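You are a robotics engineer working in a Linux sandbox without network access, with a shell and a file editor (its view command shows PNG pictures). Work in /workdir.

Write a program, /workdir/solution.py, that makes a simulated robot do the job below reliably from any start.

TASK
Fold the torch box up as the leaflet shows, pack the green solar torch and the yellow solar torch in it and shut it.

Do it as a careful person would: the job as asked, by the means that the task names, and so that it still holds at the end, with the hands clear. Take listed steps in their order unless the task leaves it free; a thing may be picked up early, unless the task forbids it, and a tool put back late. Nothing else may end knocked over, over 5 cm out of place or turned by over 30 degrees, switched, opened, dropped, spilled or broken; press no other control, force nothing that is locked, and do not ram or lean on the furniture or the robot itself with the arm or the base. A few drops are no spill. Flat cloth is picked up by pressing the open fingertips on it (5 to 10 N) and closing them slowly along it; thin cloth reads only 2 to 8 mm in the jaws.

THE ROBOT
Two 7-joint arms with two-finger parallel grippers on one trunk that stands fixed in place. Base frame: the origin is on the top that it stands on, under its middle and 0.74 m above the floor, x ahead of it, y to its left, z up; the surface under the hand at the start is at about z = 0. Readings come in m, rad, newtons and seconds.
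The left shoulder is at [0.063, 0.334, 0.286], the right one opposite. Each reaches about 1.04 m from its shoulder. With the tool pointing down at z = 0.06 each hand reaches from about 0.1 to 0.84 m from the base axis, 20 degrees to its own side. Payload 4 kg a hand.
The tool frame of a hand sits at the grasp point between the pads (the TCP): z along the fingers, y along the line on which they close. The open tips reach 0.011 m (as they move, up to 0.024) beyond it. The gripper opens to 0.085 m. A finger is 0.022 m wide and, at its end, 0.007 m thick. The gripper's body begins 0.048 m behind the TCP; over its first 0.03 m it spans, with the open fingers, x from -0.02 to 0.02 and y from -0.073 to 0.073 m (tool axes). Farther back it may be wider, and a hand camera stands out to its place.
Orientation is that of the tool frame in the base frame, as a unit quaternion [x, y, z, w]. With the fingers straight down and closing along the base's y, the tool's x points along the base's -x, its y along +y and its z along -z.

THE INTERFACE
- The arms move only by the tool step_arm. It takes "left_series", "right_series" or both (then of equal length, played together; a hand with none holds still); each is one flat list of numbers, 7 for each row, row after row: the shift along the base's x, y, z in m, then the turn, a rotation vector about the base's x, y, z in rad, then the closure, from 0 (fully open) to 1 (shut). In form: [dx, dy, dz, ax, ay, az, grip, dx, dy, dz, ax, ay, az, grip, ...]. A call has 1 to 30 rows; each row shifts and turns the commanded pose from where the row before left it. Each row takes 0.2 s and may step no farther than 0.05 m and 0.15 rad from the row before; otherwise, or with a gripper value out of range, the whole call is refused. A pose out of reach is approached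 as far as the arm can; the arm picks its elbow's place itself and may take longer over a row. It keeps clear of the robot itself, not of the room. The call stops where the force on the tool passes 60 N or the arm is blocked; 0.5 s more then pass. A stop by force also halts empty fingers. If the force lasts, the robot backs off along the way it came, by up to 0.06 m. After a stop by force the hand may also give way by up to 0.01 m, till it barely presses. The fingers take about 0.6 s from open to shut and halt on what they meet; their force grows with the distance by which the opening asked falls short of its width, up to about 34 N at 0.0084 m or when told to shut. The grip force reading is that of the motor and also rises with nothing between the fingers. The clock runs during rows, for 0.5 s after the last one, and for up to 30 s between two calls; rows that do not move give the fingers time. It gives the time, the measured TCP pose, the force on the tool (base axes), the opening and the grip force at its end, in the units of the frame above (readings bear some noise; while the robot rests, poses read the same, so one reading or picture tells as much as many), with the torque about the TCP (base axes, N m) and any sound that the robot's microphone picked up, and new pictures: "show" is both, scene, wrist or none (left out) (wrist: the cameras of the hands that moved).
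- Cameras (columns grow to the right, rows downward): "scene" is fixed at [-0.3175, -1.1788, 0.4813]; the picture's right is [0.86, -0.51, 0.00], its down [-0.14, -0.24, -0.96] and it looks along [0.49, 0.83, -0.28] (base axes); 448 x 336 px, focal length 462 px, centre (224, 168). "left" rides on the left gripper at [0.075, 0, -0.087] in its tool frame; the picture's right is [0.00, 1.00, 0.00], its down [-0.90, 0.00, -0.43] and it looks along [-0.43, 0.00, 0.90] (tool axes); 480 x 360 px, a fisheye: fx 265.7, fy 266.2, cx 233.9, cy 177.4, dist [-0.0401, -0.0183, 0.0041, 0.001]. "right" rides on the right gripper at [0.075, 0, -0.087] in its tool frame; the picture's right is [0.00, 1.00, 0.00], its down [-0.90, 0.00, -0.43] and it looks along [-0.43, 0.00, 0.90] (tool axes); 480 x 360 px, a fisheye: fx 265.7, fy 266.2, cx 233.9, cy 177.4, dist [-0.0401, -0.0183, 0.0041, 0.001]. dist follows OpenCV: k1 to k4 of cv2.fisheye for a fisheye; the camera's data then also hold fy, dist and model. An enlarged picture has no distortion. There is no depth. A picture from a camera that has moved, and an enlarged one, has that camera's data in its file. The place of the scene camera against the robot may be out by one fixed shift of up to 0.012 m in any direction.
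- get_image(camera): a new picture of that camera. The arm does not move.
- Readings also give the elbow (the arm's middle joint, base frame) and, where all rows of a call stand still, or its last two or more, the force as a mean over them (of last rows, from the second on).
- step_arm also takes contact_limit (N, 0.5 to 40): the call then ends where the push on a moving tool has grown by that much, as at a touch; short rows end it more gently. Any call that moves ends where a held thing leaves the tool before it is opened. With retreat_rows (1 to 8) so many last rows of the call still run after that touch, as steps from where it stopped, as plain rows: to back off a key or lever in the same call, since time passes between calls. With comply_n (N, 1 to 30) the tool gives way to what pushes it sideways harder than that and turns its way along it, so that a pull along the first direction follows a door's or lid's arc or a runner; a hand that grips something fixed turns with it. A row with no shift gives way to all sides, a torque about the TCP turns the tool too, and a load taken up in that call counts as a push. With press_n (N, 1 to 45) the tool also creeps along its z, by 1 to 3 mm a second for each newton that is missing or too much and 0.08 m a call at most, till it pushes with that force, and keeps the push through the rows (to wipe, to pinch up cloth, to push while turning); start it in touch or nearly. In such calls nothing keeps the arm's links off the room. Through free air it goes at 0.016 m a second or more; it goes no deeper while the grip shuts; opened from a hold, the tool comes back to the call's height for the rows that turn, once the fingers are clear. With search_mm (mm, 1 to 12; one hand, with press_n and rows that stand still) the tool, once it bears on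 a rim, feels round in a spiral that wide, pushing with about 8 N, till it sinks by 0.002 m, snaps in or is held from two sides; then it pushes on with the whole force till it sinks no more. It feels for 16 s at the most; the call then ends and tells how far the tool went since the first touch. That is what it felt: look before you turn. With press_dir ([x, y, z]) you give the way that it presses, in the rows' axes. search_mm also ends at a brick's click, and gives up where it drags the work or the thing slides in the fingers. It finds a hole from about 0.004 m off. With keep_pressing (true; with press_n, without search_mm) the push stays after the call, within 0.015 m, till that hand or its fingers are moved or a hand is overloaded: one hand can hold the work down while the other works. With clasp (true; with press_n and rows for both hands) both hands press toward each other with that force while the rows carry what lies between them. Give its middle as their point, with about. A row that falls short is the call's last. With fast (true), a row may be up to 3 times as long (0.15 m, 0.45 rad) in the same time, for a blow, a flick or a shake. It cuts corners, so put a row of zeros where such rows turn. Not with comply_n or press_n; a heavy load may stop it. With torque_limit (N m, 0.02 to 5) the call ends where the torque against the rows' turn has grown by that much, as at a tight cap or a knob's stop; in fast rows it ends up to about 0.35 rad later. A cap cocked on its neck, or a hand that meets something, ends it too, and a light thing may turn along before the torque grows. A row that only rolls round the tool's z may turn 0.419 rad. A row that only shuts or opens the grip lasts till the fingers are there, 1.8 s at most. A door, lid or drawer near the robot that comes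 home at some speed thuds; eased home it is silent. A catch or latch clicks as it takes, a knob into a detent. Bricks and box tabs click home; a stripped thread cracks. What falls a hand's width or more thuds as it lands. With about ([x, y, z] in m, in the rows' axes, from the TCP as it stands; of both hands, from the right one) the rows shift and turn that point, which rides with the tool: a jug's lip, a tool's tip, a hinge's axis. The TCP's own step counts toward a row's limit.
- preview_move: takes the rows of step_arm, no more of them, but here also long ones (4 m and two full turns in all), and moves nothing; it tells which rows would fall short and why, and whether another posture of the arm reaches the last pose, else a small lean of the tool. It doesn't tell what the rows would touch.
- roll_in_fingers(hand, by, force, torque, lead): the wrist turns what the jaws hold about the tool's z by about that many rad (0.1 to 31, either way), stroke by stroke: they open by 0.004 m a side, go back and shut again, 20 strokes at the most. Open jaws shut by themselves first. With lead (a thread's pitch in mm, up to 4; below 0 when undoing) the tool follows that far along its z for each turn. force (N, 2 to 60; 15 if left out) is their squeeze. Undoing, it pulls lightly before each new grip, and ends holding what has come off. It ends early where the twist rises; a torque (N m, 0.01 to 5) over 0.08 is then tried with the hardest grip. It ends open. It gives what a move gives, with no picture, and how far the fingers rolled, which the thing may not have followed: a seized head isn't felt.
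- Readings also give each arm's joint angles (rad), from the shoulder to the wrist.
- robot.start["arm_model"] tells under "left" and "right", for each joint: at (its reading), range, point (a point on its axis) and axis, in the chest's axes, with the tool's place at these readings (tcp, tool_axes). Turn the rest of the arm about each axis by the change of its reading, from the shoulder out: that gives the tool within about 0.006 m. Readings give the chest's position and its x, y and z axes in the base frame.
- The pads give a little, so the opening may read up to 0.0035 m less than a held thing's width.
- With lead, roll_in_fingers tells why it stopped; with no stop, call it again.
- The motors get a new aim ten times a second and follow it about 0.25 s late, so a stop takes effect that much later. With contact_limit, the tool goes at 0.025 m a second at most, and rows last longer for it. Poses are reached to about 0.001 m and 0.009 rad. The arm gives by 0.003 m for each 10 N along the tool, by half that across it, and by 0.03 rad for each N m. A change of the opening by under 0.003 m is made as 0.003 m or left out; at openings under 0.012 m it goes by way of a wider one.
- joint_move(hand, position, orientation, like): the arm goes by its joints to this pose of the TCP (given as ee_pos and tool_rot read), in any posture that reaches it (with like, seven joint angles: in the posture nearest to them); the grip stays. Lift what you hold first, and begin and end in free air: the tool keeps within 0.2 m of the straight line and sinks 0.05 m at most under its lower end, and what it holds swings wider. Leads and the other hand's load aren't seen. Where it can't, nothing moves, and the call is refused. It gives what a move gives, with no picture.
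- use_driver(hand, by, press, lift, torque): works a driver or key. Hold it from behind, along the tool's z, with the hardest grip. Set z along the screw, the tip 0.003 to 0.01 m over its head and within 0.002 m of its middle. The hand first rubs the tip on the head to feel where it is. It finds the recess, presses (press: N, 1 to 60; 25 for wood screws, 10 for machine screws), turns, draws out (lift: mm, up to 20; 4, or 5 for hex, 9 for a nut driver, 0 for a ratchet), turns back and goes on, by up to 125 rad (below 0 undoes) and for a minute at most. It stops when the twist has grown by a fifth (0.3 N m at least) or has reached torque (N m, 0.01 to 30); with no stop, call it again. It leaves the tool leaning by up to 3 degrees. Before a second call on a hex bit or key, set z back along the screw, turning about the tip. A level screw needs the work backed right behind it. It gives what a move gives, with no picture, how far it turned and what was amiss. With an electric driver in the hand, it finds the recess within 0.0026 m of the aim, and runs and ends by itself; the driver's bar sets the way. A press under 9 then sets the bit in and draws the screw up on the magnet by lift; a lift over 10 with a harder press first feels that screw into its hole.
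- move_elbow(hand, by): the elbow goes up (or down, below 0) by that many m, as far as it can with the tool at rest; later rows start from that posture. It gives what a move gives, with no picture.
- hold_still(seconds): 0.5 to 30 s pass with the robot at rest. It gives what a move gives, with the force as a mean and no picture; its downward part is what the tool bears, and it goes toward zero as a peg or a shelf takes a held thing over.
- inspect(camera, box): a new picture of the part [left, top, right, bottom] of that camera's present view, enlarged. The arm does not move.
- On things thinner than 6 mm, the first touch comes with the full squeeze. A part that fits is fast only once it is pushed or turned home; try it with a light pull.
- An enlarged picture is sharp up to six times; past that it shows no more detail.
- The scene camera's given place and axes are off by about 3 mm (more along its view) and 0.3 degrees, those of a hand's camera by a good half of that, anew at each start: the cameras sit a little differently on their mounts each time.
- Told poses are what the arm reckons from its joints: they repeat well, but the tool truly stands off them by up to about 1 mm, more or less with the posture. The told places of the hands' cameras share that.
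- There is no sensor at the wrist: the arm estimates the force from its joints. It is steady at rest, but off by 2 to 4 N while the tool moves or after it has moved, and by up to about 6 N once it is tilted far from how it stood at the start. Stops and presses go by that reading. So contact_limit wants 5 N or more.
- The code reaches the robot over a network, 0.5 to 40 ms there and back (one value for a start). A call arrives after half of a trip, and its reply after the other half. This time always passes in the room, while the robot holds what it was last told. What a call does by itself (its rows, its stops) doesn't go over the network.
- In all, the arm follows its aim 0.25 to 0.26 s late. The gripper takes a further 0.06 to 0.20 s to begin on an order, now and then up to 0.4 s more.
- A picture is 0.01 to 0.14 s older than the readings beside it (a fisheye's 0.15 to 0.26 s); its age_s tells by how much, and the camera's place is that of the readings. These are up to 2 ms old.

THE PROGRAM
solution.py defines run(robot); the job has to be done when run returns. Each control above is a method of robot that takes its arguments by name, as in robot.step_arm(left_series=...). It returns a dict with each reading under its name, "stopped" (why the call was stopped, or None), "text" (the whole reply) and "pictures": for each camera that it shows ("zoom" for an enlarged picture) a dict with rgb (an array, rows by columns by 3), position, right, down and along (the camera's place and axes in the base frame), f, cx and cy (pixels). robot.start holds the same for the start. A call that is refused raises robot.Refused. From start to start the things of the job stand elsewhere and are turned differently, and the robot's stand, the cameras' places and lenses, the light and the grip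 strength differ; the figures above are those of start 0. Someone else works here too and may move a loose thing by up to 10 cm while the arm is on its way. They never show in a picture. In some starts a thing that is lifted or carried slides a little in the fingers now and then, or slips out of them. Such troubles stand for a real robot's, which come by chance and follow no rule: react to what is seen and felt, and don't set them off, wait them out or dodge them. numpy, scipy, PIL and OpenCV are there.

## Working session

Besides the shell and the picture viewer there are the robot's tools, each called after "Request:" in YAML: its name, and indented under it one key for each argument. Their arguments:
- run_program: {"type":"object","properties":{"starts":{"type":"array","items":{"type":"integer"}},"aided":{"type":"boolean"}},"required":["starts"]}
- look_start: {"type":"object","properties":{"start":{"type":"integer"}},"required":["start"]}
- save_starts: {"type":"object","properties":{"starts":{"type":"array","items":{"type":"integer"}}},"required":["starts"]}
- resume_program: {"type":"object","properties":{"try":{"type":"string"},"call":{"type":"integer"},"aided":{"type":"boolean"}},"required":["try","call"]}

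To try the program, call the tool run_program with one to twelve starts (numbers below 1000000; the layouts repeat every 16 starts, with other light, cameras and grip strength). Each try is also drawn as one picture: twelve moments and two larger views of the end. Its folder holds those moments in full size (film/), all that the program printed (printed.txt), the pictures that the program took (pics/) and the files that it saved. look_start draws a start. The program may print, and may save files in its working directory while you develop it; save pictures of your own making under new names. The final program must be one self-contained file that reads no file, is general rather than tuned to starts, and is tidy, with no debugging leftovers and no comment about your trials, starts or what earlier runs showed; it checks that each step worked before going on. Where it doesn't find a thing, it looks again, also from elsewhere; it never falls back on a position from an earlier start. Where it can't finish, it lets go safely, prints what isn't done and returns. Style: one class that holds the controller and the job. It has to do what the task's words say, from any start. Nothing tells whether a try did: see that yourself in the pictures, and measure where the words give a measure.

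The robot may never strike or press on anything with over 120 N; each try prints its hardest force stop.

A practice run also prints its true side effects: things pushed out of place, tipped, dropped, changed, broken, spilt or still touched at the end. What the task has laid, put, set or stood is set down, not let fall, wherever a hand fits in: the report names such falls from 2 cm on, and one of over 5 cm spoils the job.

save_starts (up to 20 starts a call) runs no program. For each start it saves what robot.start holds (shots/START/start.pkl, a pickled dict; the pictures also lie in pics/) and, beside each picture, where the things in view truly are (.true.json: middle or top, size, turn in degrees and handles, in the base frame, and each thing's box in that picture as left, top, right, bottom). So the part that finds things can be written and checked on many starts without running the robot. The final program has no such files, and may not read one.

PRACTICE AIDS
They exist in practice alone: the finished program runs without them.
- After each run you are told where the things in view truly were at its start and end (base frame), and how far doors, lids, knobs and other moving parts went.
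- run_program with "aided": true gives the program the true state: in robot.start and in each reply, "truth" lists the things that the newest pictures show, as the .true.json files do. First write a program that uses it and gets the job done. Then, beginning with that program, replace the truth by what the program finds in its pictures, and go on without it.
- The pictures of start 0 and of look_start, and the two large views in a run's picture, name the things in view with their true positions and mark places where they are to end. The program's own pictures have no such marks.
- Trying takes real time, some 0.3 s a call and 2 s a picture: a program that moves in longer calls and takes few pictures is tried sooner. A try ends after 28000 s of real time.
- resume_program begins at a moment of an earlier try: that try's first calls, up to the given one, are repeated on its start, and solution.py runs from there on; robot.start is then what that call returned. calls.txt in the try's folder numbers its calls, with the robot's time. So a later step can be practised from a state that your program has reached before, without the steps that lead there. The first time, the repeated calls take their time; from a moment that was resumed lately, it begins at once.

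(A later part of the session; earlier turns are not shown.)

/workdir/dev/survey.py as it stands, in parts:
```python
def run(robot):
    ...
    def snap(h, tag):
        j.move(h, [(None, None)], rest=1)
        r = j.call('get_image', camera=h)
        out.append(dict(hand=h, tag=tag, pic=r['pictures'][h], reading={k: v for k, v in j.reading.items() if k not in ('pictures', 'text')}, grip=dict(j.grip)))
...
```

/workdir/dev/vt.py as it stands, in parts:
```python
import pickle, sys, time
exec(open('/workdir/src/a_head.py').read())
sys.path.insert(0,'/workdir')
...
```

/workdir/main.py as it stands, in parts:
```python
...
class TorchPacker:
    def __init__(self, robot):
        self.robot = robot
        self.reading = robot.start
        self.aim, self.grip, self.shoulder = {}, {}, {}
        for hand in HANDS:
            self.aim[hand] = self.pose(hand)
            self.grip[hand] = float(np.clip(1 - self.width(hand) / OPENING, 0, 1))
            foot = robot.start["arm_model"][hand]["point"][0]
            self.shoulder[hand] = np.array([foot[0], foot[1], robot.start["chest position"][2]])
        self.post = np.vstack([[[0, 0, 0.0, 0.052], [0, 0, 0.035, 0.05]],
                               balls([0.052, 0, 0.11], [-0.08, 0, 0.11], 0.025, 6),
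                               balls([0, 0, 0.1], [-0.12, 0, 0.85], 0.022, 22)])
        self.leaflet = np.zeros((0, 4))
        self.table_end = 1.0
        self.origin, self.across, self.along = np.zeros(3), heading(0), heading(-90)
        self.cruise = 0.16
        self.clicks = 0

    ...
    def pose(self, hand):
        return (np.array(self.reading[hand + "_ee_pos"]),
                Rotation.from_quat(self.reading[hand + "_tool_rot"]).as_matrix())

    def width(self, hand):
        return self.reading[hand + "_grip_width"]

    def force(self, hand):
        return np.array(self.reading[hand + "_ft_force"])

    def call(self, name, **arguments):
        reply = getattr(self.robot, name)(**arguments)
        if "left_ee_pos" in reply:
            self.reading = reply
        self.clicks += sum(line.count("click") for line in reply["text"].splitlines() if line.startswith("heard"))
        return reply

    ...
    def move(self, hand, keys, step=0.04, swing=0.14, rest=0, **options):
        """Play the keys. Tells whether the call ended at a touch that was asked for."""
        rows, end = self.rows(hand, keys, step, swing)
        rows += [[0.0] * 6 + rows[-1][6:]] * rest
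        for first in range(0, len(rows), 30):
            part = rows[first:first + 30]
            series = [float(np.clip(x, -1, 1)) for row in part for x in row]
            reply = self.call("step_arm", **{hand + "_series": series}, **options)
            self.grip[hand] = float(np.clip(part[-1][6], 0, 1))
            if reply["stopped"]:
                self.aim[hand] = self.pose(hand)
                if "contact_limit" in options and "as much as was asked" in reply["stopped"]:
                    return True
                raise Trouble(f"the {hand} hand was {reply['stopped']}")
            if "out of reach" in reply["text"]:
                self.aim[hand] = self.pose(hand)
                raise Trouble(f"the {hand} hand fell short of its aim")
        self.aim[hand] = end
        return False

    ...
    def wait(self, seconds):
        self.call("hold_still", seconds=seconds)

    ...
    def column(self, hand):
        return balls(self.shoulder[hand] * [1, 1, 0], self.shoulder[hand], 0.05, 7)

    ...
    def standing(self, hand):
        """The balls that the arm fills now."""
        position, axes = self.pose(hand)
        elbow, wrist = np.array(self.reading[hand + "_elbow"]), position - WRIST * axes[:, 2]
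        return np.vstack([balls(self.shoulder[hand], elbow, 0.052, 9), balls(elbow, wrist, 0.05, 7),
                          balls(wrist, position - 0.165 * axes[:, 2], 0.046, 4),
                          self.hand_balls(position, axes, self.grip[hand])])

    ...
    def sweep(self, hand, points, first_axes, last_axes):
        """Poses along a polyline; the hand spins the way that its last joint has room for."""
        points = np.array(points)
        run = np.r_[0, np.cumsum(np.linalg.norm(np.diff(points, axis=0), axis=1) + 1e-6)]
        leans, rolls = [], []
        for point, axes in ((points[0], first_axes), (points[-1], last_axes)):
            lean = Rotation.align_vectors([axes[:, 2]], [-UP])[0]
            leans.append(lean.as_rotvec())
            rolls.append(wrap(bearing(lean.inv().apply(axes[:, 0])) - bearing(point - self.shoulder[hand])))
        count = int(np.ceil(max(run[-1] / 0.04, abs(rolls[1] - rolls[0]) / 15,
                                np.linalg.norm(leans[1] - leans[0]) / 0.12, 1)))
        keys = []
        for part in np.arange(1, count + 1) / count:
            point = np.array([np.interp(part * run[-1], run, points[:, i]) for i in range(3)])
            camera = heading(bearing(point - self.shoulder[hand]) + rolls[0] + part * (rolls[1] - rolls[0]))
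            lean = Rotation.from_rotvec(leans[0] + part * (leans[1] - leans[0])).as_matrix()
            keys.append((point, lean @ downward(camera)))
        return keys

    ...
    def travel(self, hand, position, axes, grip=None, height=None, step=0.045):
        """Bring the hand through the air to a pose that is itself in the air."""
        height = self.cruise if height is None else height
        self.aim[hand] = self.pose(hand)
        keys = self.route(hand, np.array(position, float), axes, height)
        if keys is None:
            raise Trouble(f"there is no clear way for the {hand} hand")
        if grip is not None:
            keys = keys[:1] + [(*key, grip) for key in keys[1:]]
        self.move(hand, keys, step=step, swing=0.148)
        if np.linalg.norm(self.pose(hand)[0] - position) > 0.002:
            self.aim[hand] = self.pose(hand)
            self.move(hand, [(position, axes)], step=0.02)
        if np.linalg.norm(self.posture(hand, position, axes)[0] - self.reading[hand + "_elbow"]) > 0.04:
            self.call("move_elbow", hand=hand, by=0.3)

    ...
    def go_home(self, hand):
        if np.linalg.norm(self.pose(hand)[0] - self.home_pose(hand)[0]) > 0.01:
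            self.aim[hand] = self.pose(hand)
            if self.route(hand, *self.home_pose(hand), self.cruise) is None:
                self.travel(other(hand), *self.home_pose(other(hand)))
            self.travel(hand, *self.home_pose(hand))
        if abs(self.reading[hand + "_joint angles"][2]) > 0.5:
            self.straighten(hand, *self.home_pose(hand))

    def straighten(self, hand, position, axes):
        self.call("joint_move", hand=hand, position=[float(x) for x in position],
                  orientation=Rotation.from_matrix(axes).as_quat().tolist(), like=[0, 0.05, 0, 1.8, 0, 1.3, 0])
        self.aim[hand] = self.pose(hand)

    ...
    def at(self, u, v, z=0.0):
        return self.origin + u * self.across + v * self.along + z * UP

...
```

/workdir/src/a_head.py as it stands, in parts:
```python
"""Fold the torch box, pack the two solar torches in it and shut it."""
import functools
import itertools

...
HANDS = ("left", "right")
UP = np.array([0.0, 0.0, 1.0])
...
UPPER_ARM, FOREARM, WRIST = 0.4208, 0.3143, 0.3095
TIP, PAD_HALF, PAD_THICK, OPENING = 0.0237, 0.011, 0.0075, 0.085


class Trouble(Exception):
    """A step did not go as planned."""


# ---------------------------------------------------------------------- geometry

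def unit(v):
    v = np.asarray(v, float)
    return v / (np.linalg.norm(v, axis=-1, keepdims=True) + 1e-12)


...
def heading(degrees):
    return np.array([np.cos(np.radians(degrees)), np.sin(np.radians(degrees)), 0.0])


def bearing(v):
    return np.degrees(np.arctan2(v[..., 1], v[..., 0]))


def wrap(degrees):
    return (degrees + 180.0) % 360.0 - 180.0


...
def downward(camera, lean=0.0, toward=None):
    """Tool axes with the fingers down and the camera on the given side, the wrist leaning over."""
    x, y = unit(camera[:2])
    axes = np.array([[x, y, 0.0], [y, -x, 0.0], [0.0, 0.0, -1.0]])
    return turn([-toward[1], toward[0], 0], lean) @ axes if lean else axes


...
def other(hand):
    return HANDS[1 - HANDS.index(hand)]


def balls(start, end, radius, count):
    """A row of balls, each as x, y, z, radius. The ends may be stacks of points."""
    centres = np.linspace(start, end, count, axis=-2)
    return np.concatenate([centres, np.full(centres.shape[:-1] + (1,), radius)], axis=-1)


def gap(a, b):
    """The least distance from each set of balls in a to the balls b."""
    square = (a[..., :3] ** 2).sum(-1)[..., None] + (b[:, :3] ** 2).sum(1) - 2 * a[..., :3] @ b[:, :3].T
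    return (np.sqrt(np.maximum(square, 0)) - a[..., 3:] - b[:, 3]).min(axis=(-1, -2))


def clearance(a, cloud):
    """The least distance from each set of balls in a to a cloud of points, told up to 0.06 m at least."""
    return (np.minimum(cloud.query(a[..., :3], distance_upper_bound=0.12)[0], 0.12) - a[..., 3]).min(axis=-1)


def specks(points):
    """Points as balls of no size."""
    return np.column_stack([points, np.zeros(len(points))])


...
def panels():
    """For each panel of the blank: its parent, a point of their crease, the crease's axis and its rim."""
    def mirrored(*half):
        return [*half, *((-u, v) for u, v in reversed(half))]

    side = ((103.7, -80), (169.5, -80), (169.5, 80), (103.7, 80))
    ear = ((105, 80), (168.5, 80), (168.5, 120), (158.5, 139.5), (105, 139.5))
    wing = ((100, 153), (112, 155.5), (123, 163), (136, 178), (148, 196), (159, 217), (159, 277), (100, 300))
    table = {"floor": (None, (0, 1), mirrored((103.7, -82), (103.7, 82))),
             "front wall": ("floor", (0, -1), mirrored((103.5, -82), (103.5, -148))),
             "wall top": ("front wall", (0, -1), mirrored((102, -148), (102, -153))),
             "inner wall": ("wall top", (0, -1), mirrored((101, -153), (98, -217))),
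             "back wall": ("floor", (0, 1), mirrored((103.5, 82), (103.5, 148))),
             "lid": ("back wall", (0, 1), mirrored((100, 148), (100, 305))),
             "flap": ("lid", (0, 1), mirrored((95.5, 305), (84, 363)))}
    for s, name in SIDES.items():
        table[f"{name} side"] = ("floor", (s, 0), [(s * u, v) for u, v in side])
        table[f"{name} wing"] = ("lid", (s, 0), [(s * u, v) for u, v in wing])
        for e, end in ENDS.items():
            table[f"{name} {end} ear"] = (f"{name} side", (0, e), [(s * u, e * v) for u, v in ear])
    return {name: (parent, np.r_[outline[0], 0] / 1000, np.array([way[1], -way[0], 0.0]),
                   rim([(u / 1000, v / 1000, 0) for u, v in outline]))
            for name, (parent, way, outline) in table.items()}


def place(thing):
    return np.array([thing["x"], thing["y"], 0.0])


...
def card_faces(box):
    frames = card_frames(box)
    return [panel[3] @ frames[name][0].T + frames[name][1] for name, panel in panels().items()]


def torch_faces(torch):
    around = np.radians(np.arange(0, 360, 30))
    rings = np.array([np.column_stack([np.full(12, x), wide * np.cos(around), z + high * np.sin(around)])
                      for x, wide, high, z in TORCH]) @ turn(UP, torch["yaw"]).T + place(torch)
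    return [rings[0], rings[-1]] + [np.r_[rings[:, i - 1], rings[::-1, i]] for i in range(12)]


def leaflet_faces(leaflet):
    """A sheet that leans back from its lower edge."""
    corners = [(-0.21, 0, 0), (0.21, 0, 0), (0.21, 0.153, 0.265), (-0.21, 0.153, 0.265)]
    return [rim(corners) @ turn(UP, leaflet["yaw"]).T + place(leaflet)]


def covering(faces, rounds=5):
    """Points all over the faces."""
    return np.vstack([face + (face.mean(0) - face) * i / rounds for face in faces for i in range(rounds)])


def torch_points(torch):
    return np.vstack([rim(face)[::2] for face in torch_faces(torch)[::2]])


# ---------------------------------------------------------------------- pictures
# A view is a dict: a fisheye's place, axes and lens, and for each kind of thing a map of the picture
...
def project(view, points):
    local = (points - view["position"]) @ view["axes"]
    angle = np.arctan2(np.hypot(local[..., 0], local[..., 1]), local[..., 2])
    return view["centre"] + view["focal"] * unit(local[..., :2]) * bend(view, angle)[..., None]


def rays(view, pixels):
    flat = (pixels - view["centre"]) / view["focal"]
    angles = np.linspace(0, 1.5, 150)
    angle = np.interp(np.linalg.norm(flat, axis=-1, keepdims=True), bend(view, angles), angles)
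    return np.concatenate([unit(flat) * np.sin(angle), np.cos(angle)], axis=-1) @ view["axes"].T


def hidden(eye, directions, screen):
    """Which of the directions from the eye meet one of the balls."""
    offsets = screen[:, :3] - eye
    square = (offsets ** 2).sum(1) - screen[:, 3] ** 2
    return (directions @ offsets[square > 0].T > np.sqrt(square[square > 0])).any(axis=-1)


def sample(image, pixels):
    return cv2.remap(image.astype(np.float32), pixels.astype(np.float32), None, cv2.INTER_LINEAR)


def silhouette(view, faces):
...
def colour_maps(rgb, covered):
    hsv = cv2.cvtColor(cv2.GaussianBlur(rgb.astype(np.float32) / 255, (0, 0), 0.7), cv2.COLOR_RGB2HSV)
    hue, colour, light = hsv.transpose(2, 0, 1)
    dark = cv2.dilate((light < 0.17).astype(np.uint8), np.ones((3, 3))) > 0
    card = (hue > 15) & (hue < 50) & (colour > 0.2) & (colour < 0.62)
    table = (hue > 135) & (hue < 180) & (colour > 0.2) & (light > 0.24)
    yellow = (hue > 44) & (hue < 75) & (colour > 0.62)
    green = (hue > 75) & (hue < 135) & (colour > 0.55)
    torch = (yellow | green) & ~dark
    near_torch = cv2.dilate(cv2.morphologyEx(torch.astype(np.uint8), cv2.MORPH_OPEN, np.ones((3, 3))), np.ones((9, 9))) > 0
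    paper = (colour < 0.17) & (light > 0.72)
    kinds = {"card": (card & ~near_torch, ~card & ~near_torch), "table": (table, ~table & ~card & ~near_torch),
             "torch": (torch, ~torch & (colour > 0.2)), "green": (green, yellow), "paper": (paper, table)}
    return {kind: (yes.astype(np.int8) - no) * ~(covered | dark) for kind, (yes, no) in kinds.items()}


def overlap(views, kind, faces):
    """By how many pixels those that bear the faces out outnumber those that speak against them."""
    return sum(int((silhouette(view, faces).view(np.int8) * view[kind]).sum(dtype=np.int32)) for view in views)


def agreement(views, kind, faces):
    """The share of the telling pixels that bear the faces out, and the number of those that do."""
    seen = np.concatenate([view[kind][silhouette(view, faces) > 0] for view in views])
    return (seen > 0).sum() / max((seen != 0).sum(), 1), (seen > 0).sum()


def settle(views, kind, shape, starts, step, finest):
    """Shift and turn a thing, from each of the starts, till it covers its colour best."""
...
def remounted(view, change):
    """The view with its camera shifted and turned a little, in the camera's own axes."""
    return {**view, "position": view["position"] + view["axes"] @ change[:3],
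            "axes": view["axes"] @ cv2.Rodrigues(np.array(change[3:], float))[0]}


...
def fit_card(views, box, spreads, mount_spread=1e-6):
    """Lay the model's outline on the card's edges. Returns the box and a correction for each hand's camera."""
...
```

View /workdir/a.png

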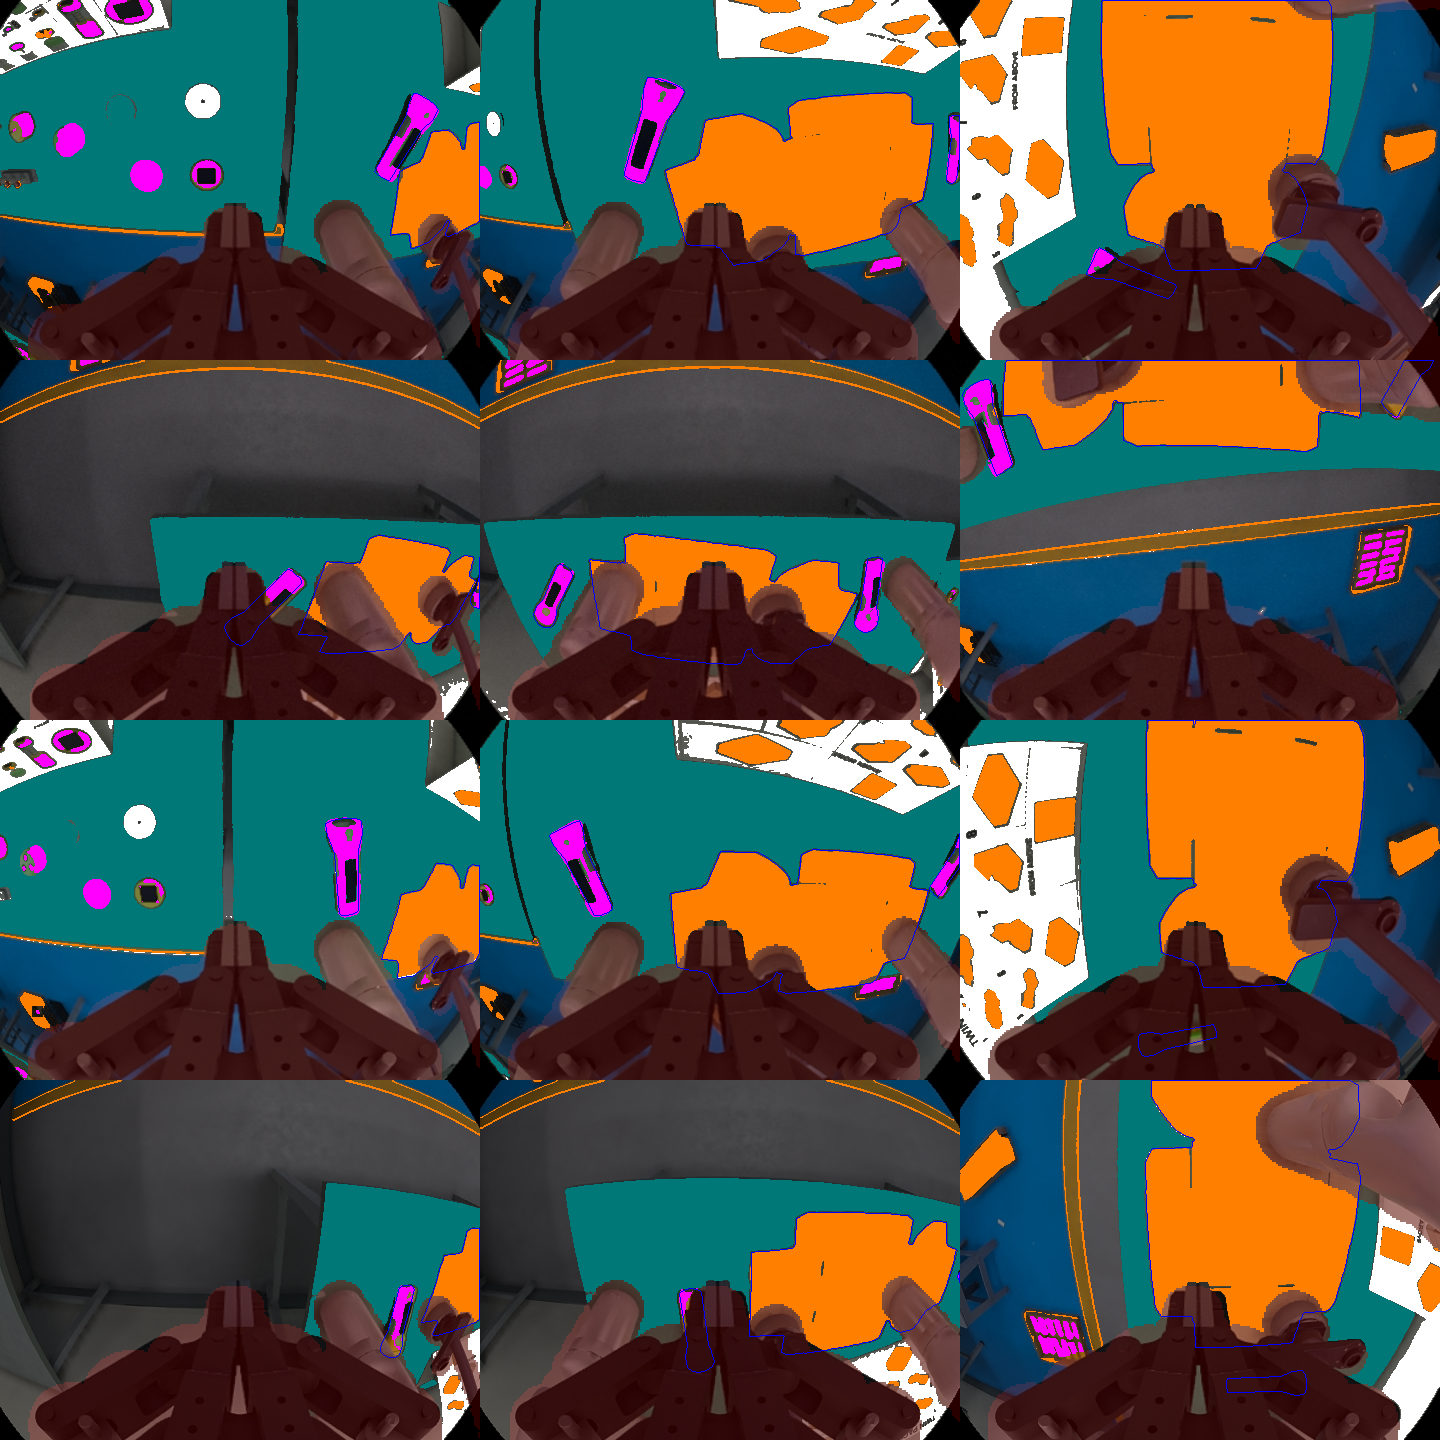

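```bash
cd /workdir; python3 - <<'E'
s=open('src/a_head.py').read()
old=s[s.index('    kinds = {"card"'):s.index('def overlap')]
new='''    kinds = {"card": (card & ~near_torch & ~dark, ~card & ~near_torch & ~dark),
             "table": (table, ~table & ~card & ~near_torch),
             "torch": (torch, ~torch & (colour > 0.2) & (light > 0.3) & ~dark | table),
             "green": (green & ~dark, yellow & ~dark), "paper": (paper, table)}
    return {kind: (yes.astype(np.int8) - no) * ~covered for kind, (yes, no) in kinds.items()}


'''
s=s.replace(old,new)
s=s.replace('''TIP, PAD_HALF, PAD_THICK, OPENING = 0.0237, 0.011, 0.0075, 0.085
''','''TIP, PAD_HALF, PAD_THICK, OPENING = 0.0237, 0.011, 0.0075, 0.085
# The hand as balls: x, y, y for each m of opening, z, z for full closure, radius. The first three are its camera.
HAND = np.array([[0.08, 0, 0, -0.1, 0, 0.028], [0.055, 0.025, 0, -0.172, 0, 0.025], [0.055, -0.025, 0, -0.172, 0, 0.025],
                 [0, 0, 0, -0.055, 0, 0.022], [0, 0, 0, -0.09, 0, 0.04], [0, 0, 0, -0.125, 0, 0.041]]
                + [[0, side * y, side * spread, z, closing, radius] for side in (1, -1) for y, spread, z, closing, radius in
                   ((0.002, 0.5, 0.0, 0.012, 0.012), (0.003, 0.5, -0.017, 0.012, 0.013), (0.015, 0.5, -0.036, 0.01, 0.018),
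                    (0.031, 0.3, -0.058, 0.014, 0.02), (0.046, 0.075, -0.08, 0.018, 0.02))])
ARM_BALLS = 20

Plan = collections.namedtuple("Plan", "room hand stroke pin filled")
''')
s=s.replace('import functools\n','import collections\nimport contextlib\nimport functools\n')
open('src/a_head.py','w').write(s)
E
cat > src/b_motion.py <<'E'

class TorchPacker:
    def __init__(self, robot):
        self.robot, self.reading = robot, robot.start
        self.aim = {hand: self.pose(hand) for hand in HANDS}
        self.grip = {hand: float(np.clip(1 - self.width(hand) / OPENING, 0, 1)) for hand in HANDS}
        self.shoulder = {hand: np.r_[robot.start["arm_model"][hand]["point"][0][:2], robot.start["chest position"][2]]
                         for hand in HANDS}
        self.column = {hand: balls(self.shoulder[hand] * [1, 1, 0], self.shoulder[hand], 0.05, 7) for hand in HANDS}
        self.post = np.vstack([[[0, 0, 0.0, 0.052], [0, 0, 0.035, 0.05]],
                               balls([0.052, 0, 0.11], [-0.08, 0, 0.11], 0.025, 6),
                               balls([0, 0, 0.1], [-0.12, 0, 0.85], 0.022, 22)])
        self.mount = {hand: np.zeros(6) for hand in HANDS}
        self.camera = {}
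        self.holding = dict.fromkeys(HANDS)
        self.box, self.torches = None, []
        self.table = self.bare = None
        self.leaflet = cKDTree(np.zeros((0, 3)))
        self.outcomes = [{}]
        self.attempt = self.clicks = 0
        self.wary = True

    # ------------------------------------------------------------------ readings and rows

    def pose(self, hand):
        return (np.array(self.reading[hand + "_ee_pos"]),
                Rotation.from_quat(self.reading[hand + "_tool_rot"]).as_matrix())

    def width(self, hand):
        return self.reading[hand + "_grip_width"]

    def force(self, hand):
        return np.array(self.reading[hand + "_ft_force"])

    def call(self, name, **arguments):
        try:
            reply = getattr(self.robot, name)(**arguments)
        except self.robot.Refused as refusal:
            raise Trouble(f"the robot refused {name}: {refusal}") from refusal
        if "left_ee_pos" in reply:
            self.reading = reply
        self.clicks += sum(line.count("click") for line in reply["text"].splitlines() if line.startswith("heard"))
        return reply

    def rows(self, hand, keys, step, swing):
        """Rows through the keys: (position, axes) or (position, axes, grip), with None for no change."""
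        position, axes = self.aim[hand]
        grip, rows = self.grip[hand], []
        for key in keys:
            new_position = position if key[0] is None else np.array(key[0], float)
            new_axes = axes if key[1] is None else key[1]
            new_grip = key[2] if len(key) > 2 else grip
            shift = new_position - position
            spin = Rotation.from_matrix(new_axes @ axes.T).as_rotvec()
            count = int(np.ceil(max(np.linalg.norm(shift) / step, np.linalg.norm(spin) / swing, 0.5) - 1e-6))
            rows += [[*(shift / count), *(spin / count), float(np.clip(grip + (new_grip - grip) * (i + 1) / count, 0, 1))]
                     for i in range(count)]
            position, axes, grip = new_position, new_axes, new_grip
        return rows, (position, axes)

    def move(self, hand, keys, step=0.04, swing=0.14, rest=0, **options):
        """Play the keys. Tells whether the call ended at a touch that was asked for."""
        rows, end = self.rows(hand, keys, step, swing)
        rows += [[0.0] * 6 + rows[-1][6:]] * rest
        for first in range(0, len(rows), 30):
            part = rows[first:first + 30]
            reply = self.call("step_arm", **{hand + "_series": [float(x) for row in part for x in row]}, **options)
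            self.grip[hand] = part[-1][6]
            if reply["stopped"] or "out of reach" in reply["text"]:
                self.aim[hand] = self.pose(hand)
                if "contact_limit" in options and "as much as was asked" in str(reply["stopped"]):
                    return True
                raise Trouble(f"the {hand} hand was {reply['stopped'] or 'short of its aim'}")
        self.aim[hand] = end
        return False

    def shift(self, hand, by, **options):
        return self.move(hand, [(self.aim[hand][0] + by, None)], **options)

    def set_grip(self, hand, grip):
        self.move(hand, [(None, None, grip)], rest=2)

    def take_hold(self, hand, what, *grips):
        self.holding[hand] = what
        self.move(hand, [(None, None, grip) for grip in grips], rest=3)

    def release(self, hand, grip):
        self.set_grip(hand, grip)
        self.holding[hand] = None

    def wait(self, seconds):
        self.call("hold_still", seconds=seconds)

    # ------------------------------------------------------------------ the arms' own shape

    def posture(self, hand, positions, axes):
        """For each pose, with the elbow up: the elbow, the last joint's roll and the slack to the joints' ends."""
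        offset = positions - WRIST * axes[..., 2] - self.shoulder[hand]
        span, line = np.linalg.norm(offset, axis=-1), unit(offset)
        reach = np.clip(span, 0.2, 0.73)[..., None]
        foot = (UPPER_ARM ** 2 - FOREARM ** 2 + reach ** 2) / (2 * reach)
        elbow = foot * line + np.sqrt(UPPER_ARM ** 2 - foot ** 2) * unit(UP - line[..., 2:] * line)
        wrist_bend = np.arccos(np.clip((unit(offset - elbow) * axes[..., 2]).sum(-1), -1, 1))
        camera = axes[..., 0] + axes[..., 2, :1] * (axes[..., 2] - UP) / (1 - axes[..., 2, 2:])
        roll = np.radians(wrap(bearing(camera) - bearing(line)))
        slack = np.min([span - 0.243, 0.72 - span, 0.1 * (2.0 - wrist_bend), 0.1 * (2.85 - abs(roll)),
                        0.1 * (2.8 - abs(np.radians(bearing(line)))), np.linalg.norm(offset[..., :2], axis=-1) - 0.14], axis=0)
        return self.shoulder[hand] + elbow, roll, slack

    def arm(self, hand, positions, axes, grips, elbows):
        """For each pose, the balls of the arm and then those of the hand."""
        wrists, grips = positions - WRIST * axes[..., 2], np.asarray(grips)[..., None]
        local = np.stack(np.broadcast_arrays(HAND[:, 0], HAND[:, 1] + HAND[:, 2] * (1 - grips) * OPENING,
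                                             HAND[:, 3] + HAND[:, 4] * grips), axis=-1)
        centres = positions[..., None, :] + local @ np.swapaxes(axes, -1, -2)
        return np.concatenate([balls(self.shoulder[hand] + 0 * elbows, elbows, 0.052, 9), balls(elbows, wrists, 0.05, 7),
                               balls(wrists, positions - 0.165 * axes[..., 2], 0.046, 4),
                               np.concatenate([centres, 0 * centres[..., :1] + HAND[:, 5:]], axis=-1)], axis=-2)

    def shape(self, hand, keys, chained=True):
        """For each key, the balls that the arm fills and its room to its own ends and to what stands fixed."""
        positions, axes, grips = (np.array(part) for part in zip(*keys))
        elbows, roll, slack = self.posture(hand, positions, axes)
        if chained:
            slack[1:][abs(np.diff(roll)) > np.pi] = -1.0
        filled = self.arm(hand, positions, axes, grips, elbows)
        return filled, np.min([slack, gap(filled[:, ARM_BALLS - 4:], self.column[hand]), clearance(filled, self.leaflet),
                               gap(filled, np.vstack([self.post, self.column[other(hand)]]))], axis=0)

    def standing(self, hand):
        """The balls that the arm fills now."""
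        return self.arm(hand, *self.pose(hand), self.grip[hand], np.array(self.reading[hand + "_elbow"]))

    def fixtures(self):
        return np.vstack([self.post, *self.column.values()])

    # ------------------------------------------------------------------ ways through the air

    def sweep(self, hand, points, first_axes, last_axes):
        """Poses along a polyline; the hand spins the way that its last joint has room for."""
        points = np.array(points)
        run = np.r_[0, np.cumsum(np.linalg.norm(np.diff(points, axis=0), axis=1) + 1e-6)]
        leans, rolls = [], []
        for point, axes in ((points[0], first_axes), (points[-1], last_axes)):
            leans.append(unit(np.cross(-UP, axes[:, 2])) * np.arccos(np.clip(-axes[2, 2], -1, 1)))
            rolls.append(wrap(bearing(cv2.Rodrigues(-leans[-1])[0] @ axes[:, 0]) - bearing(point - self.shoulder[hand])))
        count = int(np.ceil(max(run[-1] / 0.04, abs(rolls[1] - rolls[0]) / 15,
                                np.linalg.norm(leans[1] - leans[0]) / 0.12, 1)))
        poses = []
        for part in np.arange(1, count + 1) / count:
            point = np.array([np.interp(part * run[-1], run, points[:, i]) for i in range(3)])
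            camera = heading(bearing(point - self.shoulder[hand]) + rolls[0] + part * (rolls[1] - rolls[0]))
            poses.append((point, cv2.Rodrigues(leans[0] + part * (leans[1] - leans[0]))[0] @ downward(camera)))
        return poses

    def route(self, hand, start, goal, obstacle, load=None):
        """The shortest clear way up, across and down from one key to another, or None.

        load holds the points of what the hand carries, in the tool's axes; that stays over the table."""
        things = cKDTree(self.things())
        ends, slack = self.shape(hand, [start, goal], chained=False)
        wanted = min(0.02, slack.min() - 0.004, gap(ends, obstacle).min() - 0.004)
        ways = []
        for height in (0.12, 0.17, 0.23, 0.29, 0.35):
            first, last = (np.r_[end[0][:2], max(end[0][2], height)] for end in (start, goal))
            angles = np.linspace(*(bearing(p - self.shoulder[hand]) for p in (first, last)), 7)[1:-1]
            ways.append([first, last])
            ways += [[first, np.array([x, y, (first[2] + last[2]) / 2]), last]
                     for x, y in itertools.product((0.12, 0.2, 0.28, 0.36, 0.44), np.arange(-0.6, 0.61, 0.1))]
            ways += [[first, *(self.shoulder[hand] * [1, 1, 0] + radius * heading(a) + UP * first[2] for a in angles), last]
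                     for radius in (0.27, 0.31, 0.36)]
        ways.sort(key=lambda way: np.linalg.norm(np.diff([start[0], *way, goal[0]], axis=0), axis=1).sum())
        best, best_room = None, min(0.0, wanted - 0.004)
        for way in ways:
            air = [(way[0], start[1], start[2])] + [(*pose, goal[2]) for pose in self.sweep(hand, way, start[1], goal[1])]
            filled, slack = self.shape(hand, air + [goal])
            room = min(slack.min(), gap(filled, obstacle).min(), clearance(filled[:-1], things).min() + wanted - 0.02)
            if load is not None and room > best_room:
                carried = specks(np.vstack([position + load @ axes.T for position, axes, _ in air]))
                middles = carried[:, :3].reshape(len(air), -1, 3).mean(1)
                support = self.support(middles)
                room = min(room, gap(carried, np.vstack([obstacle, self.fixtures()])) + 0.01,
                           clearance(carried, things), clearance(carried, self.leaflet),
                           max(0.03 + support.min() - min(0.05, support[0], support[-1]), 0.008))
            if room >= wanted:
                return air + [goal]
            if room > best_room:
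                best, best_room = air + [goal], room
        return best

    def travel(self, hand, position, axes, grip=None, load=None):
        """Bring the hand through the air to a pose that is itself in the air."""
        self.aim[hand] = self.pose(hand)
        goal = np.array(position, float), axes, self.grip[hand] if grip is None else grip
        keys = self.route(hand, (*self.aim[hand], self.grip[hand]), goal, self.standing(other(hand)), load)
        if keys is None:
            raise Trouble(f"there is no clear way for the {hand} hand")
        self.move(hand, keys, step=0.045 if load is None else 0.03, swing=0.148)
        if np.linalg.norm(self.pose(hand)[0] - position) > 0.002:
            self.aim[hand] = self.pose(hand)
            self.move(hand, [goal], step=0.02)
        if np.linalg.norm(self.posture(hand, *goal[:2])[0] - self.reading[hand + "_elbow"]) > 0.04:
            self.call("move_elbow", hand=hand, by=0.3)

    def home(self, hand):
        side = np.sign(self.shoulder[hand][1])
        return self.shoulder[hand] * [1, 1, 0] + 0.38 * heading(50 * side) + 0.22 * UP, downward(heading(50 * side)), 1.0

    def go_home(self, hand):
        if np.linalg.norm(self.pose(hand)[0] - self.home(hand)[0]) > 0.01:
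            if self.route(hand, (*self.pose(hand), self.grip[hand]), self.home(hand), self.standing(other(hand))) is None:
                self.travel(other(hand), *self.home(other(hand)))
            self.travel(hand, *self.home(hand))
        if abs(self.reading[hand + "_joint angles"][2]) > 0.5:
            self.straighten(hand, *self.home(hand)[:2])

    def straighten(self, hand, position, axes):
        self.call("joint_move", hand=hand, position=[float(x) for x in position],
                  orientation=Rotation.from_matrix(axes).as_quat().tolist(), like=[0, 0.05, 0, 1.8, 0, 1.3, 0])
        self.aim[hand] = self.pose(hand)

    def unwind(self):
        """From the start, bring each arm to its own side with the elbow up and the camera outward."""
        for hand in sorted(HANDS, key=lambda h: -self.pose(h)[0][1] * self.shoulder[h][1]):
            x, y, _ = self.aim[hand][0]
            self.move(hand, [((x, y, 0.36), None), ((min(x, 0.38), y, 0.36), None, 1.0)])
            position, axes, _ = self.home(hand)
            self.straighten(hand, position + 0.1 * UP, axes)

E
cat > src/c_look.py <<'E'
    # ------------------------------------------------------------------ looking

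    def screen(self, hand, own):
        """The balls that may hide things from a hand's camera, given those of its own arm."""
        return np.vstack([np.vstack([self.fixtures(), self.standing(other(hand)), own[:ARM_BALLS]]) + [0, 0, 0, 0.008],
                          own[ARM_BALLS + 3:]])

    def view(self, hand):
        self.move(hand, [(None, None)], rest=1)
        picture = self.call("get_image", camera=hand)["pictures"][hand]
        view = remounted({"hand": hand, "position": np.array(picture["position"]), "dist": list(picture["dist"]),
                          "axes": np.column_stack([picture["right"], picture["down"], picture["along"]]),
                          "centre": np.array([picture["cx"], picture["cy"]]),
                          "focal": np.array([picture["f"], picture["fy"]])}, self.mount[hand])
        position, axes = self.pose(hand)
        self.camera[hand] = {**view, "position": (view["position"] - position) @ axes, "axes": axes.T @ view["axes"]}
        height, width = picture["rgb"].shape[:2]
        pixels = np.stack(np.meshgrid(np.arange(0.5, width, 2), np.arange(0.5, height, 2)), axis=-1)
        covered = hidden(view["position"], rays(view, pixels), self.screen(hand, self.standing(hand)))
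        return {**view, **colour_maps(picture["rgb"], covered.repeat(2, 0).repeat(2, 1)[:height, :width])}

    def look(self, spot, targets, before=()):
        """A view from above the spot that shows as many of the targets as can be, from elsewhere than before."""
        options = []
        for hand, angle, dx, dy in itertools.product(HANDS, range(0, 360, 90), (0, 0.06, -0.06, 0.12), (0, 0.08, -0.08, 0.16, -0.16)):
            camera, way = self.camera[hand], heading(self.box["yaw"] + angle)
            axes, eye = downward(way, 10, -way), spot * [1, 1, 0] + 0.02 * way + [dx, dy, 0.39]
            key = eye - axes @ camera["position"], axes, 1.0
            filled, slack = self.shape(hand, [key])
            if min(slack[0], gap(filled[0], self.shape(other(hand), [self.home(other(hand))])[0][0])) < 0.015:
                continue
            pixels = project({**camera, "position": eye, "axes": axes @ camera["axes"]}, targets)
            shown = (abs(pixels - camera["centre"]) < camera["centre"] - 8).all(1)
            shown &= ~hidden(eye, unit(targets - eye), np.vstack([self.fixtures(), filled[0, :ARM_BALLS], filled[0, ARM_BALLS + 3:]]))
            again = sum(view["hand"] == hand and view["axes"][:, 0] @ axes[:, 1] > 0.7 for view in before)
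            options.append((shown.mean() - np.hypot(dx, dy) - again - 0.15 * np.linalg.norm(key[0] - self.pose(hand)[0]), hand, key))
        if not options:
            raise Trouble("no hand can look there")
        _, hand, key = max(options, key=lambda option: option[0])
        self.go_home(other(hand))
        self.travel(hand, *key)
        return self.view(hand)

    def overview(self, stations):
        """Views from high stations, each given for the left hand as x, y and the camera's heading."""
        views = []
        for hand in HANDS:
            side = np.sign(self.shoulder[hand][1])
            self.go_home(other(hand))
            for x, y, camera in stations:
                key = np.array([x, side * y, 0.33]), downward(heading(side * camera)), 1.0
                if self.shape(hand, [key])[1][0] > 0.01:
                    self.travel(hand, *key)
                    views.append(self.view(hand))
        return views

    @staticmethod
    def chart(views, kind):
        """A grid of points on the table's plane, and the views' vote on whether each shows the kind."""
        cells = np.mgrid[-0.6:0.9:0.005, -1:1:0.005, 0:1][..., 0].transpose(1, 2, 0)
        return cells, sum(sample(view[kind], project(view, cells)) for view in views)

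    def survey(self):
        """Find the blank, the table, the leaflet and the torches, and correct the cameras' mounts on the blank."""
        views = []
        for stations in (NEAR_STATIONS, FAR_STATIONS):
            views += self.overview(stations)
            box = self.search_box(views, {})
            if agreement(views, "card", card_faces(box))[0] > 0.92:
                box, mount = fit_card(views, box, POSE_SPREAD, 0.0015)
                self.box, self.mount = box, {hand: self.mount[hand] + mount[hand] for hand in HANDS}
                views = [remounted(view, mount[view["hand"]]) for view in views]
                self.find_table(views)
                self.find_leaflet(views)
                self.torches = self.search_torches(views)
                if len(self.torches) == 2:
                    return
        raise Trouble("the torches are not both in sight" if self.box else "the blank is not in sight")

    def search_box(self, views, folds):
        cells, votes = self.chart(views, "card")
        depth = cv2.distanceTransform((votes > 0).astype(np.uint8), cv2.DIST_L2, 3)
        middle = cells[depth > 0.6 * depth.max() - 1e-6].mean(0)
        starts = [{**folds, "x": middle[0] - 0.05 * heading(yaw + 90)[0], "y": middle[1] - 0.05 * heading(yaw + 90)[1],
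                   "yaw": yaw} for yaw in range(0, 360, 45)]
        return settle(views, "card", card_faces, starts, 0.04, 0.004)

    def find_table(self, views):
        cells, votes = self.chart(views, "table")
        flat = ((votes > 0.5) | (self.chart(views, "card")[1] > 0.5)).astype(np.uint8)
        labels = cv2.connectedComponents(cv2.morphologyEx(flat, cv2.MORPH_OPEN, np.ones((5, 5))), connectivity=4)[1]
        under_box = labels[np.linalg.norm(cells - place(self.box), axis=-1) < 0.12]
        top = labels == np.bincount(under_box[under_box > 0]).argmax()
        self.table = ConvexHull(cells[top & (votes > 0.5), :2]).equations
        self.bare = cKDTree(cells[top, :2])

    def support(self, points):
        """How far inside the table's edge the points lie."""
        return -(points[..., :2] @ self.table[:, :2].T + self.table[:, 2]).max(axis=-1)

    def find_leaflet(self, views):
        cells, votes = self.chart(views, "paper")
        paper = cv2.morphologyEx((votes > 0.5).astype(np.uint8), cv2.MORPH_OPEN, np.ones((3, 3))) > 0
        points = cells[paper & (self.support(cells) > 0.01) & (np.linalg.norm(cells, axis=-1) > 0.08)]
        if len(points) > 200:
            middle = np.median(points, axis=0)
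            starts = [{"x": middle[0], "y": middle[1], "yaw": yaw} for yaw in range(0, 360, 60)]
            self.leaflet = cKDTree(covering(leaflet_faces(settle(views, "paper", leaflet_faces, starts, 0.04, 0.002)), 12))

    def search_torches(self, views):
        """The torches that the views show on the table, at most two, the greener one first."""
        cells, votes = self.chart(views, "torch")
        blobs = cv2.morphologyEx(((votes > 0.5) & (self.support(cells) > -0.02)).astype(np.uint8), cv2.MORPH_CLOSE, np.ones((5, 5)))
        count, labels = cv2.connectedComponents(blobs)
        found = []
        for blob in sorted((cells[labels == label] for label in range(1, count)), key=len, reverse=True)[:6]:
            for _ in range(2 if len(blob) > 30 else 0):
                starts = [{"x": blob[:, 0].mean(), "y": blob[:, 1].mean(), "yaw": yaw} for yaw in range(0, 360, 60)]
                torch = settle(views, "torch", torch_faces, starts, 0.03, 0.002)
                share, pixels = agreement(views, "torch", torch_faces(torch))
                if share < 0.75 or pixels < 400 or len(found) == 2:
                    break
                found.append((-overlap(views, "green", torch_faces(torch)) / pixels, torch))
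                views = [{**view, "torch": np.where(silhouette(view, torch_faces(torch)), np.int8(-1), view["torch"])} for view in views]
        return [torch for _, torch in sorted(found, key=lambda pair: pair[0])]

    def see_box(self):
        """Look at the box anew: where it is, which of the outcomes came about, and how its panels stand."""
        views = []
        for again in range(3):
            expected = {**self.box, **self.outcomes[0]}
            views.append(self.look(self.at(0, 0.04), np.vstack(card_faces(expected))[::4], views))
            starts = [{**expected, "x": expected["x"] + dx, "y": expected["y"] + dy}
                      for dx, dy in itertools.product((0, -0.07, 0.07)[:1 + 2 * again], repeat=2)]
            box = settle(views, "card", card_faces, starts, 0.02, 0.002)
            box = max(({**box, **outcome} for outcome in self.outcomes),
                      key=lambda b: overlap(views, "card", card_faces(b)) + 100 * (self.outcomes[0].items() <= b.items()))
            box = settle(views, "card", card_faces, [box], 0.008, 0.002)
            box = fit_card(views, box, {**POSE_SPREAD, **self.loose(box)})[0]
            share, pixels = agreement(views, "card", card_faces(box))
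            if share > 0.95 and pixels > 8000:
                self.box, self.outcomes = box, [{}]
                return views
        raise Trouble("the box does not look as it should")

    @staticmethod
    def loose(box):
        """The creases whose angle may differ from what was last known, and by how many degrees."""
        locked = box.get("inner wall") == 90
        spreads = {}
        for name in panels():
            if box.get(name) and not (name.endswith("ear") and box[name] > 45) and name not in ("wall top", "inner wall"):
                spreads[name] = 0.7 if locked and (name.endswith("side") or name == "front wall") else 4.0
        return spreads

    def check_box(self, hand):
        """With a hand about to go down: make sure that nobody has moved the box."""
        if self.wary:
            views = [self.view(hand)]
            box = settle(views, "card", card_faces, [self.box], 0.032, 0.004)
            gain = overlap(views, "card", card_faces(box)) - overlap(views, "card", card_faces(self.box))
            if gain > 3000 and np.linalg.norm(place(box) - place(self.box)) > 0.01:
                self.wary = False
                raise Trouble("the box is not where it was")

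    def see_torches(self):
        """Find both torches anew, from above where they were or else from all round."""
        views = [self.look(place(torch), torch_points(torch)) for torch in self.torches]
        for stations in ((), NEAR_STATIONS, FAR_STATIONS):
            views += self.overview(stations) if stations else []
            torches = self.search_torches(views)
            if len(torches) == 2:
                self.torches = torches
                return
        raise Trouble("the torches are not both in sight")

E
python3 - <<'E'
s=open('/workdir/src/a_head.py').read()
s=s.replace('''Plan = collections''','''# Where the left hand looks from (the right one from opposite): x, y and the heading of its camera.
NEAR_STATIONS = ((0.3, 0.55, 0), (0.28, 0.52, 90), (0.3, 0.13, 0), (0.26, 0.08, -90), (0.24, 0.1, 180))
FAR_STATIONS = ((0.45, 0.3, 0), (0.14, 0.62, 90), (-0.12, 0.58, 90), (-0.22, 0.42, 180))
POSE_SPREAD = {"x": 0.02, "y": 0.02, "yaw": 5.0}

Plan = collections''')
open('/workdir/src/a_head.py','w').write(s)
E
```

```text
(no output)
```

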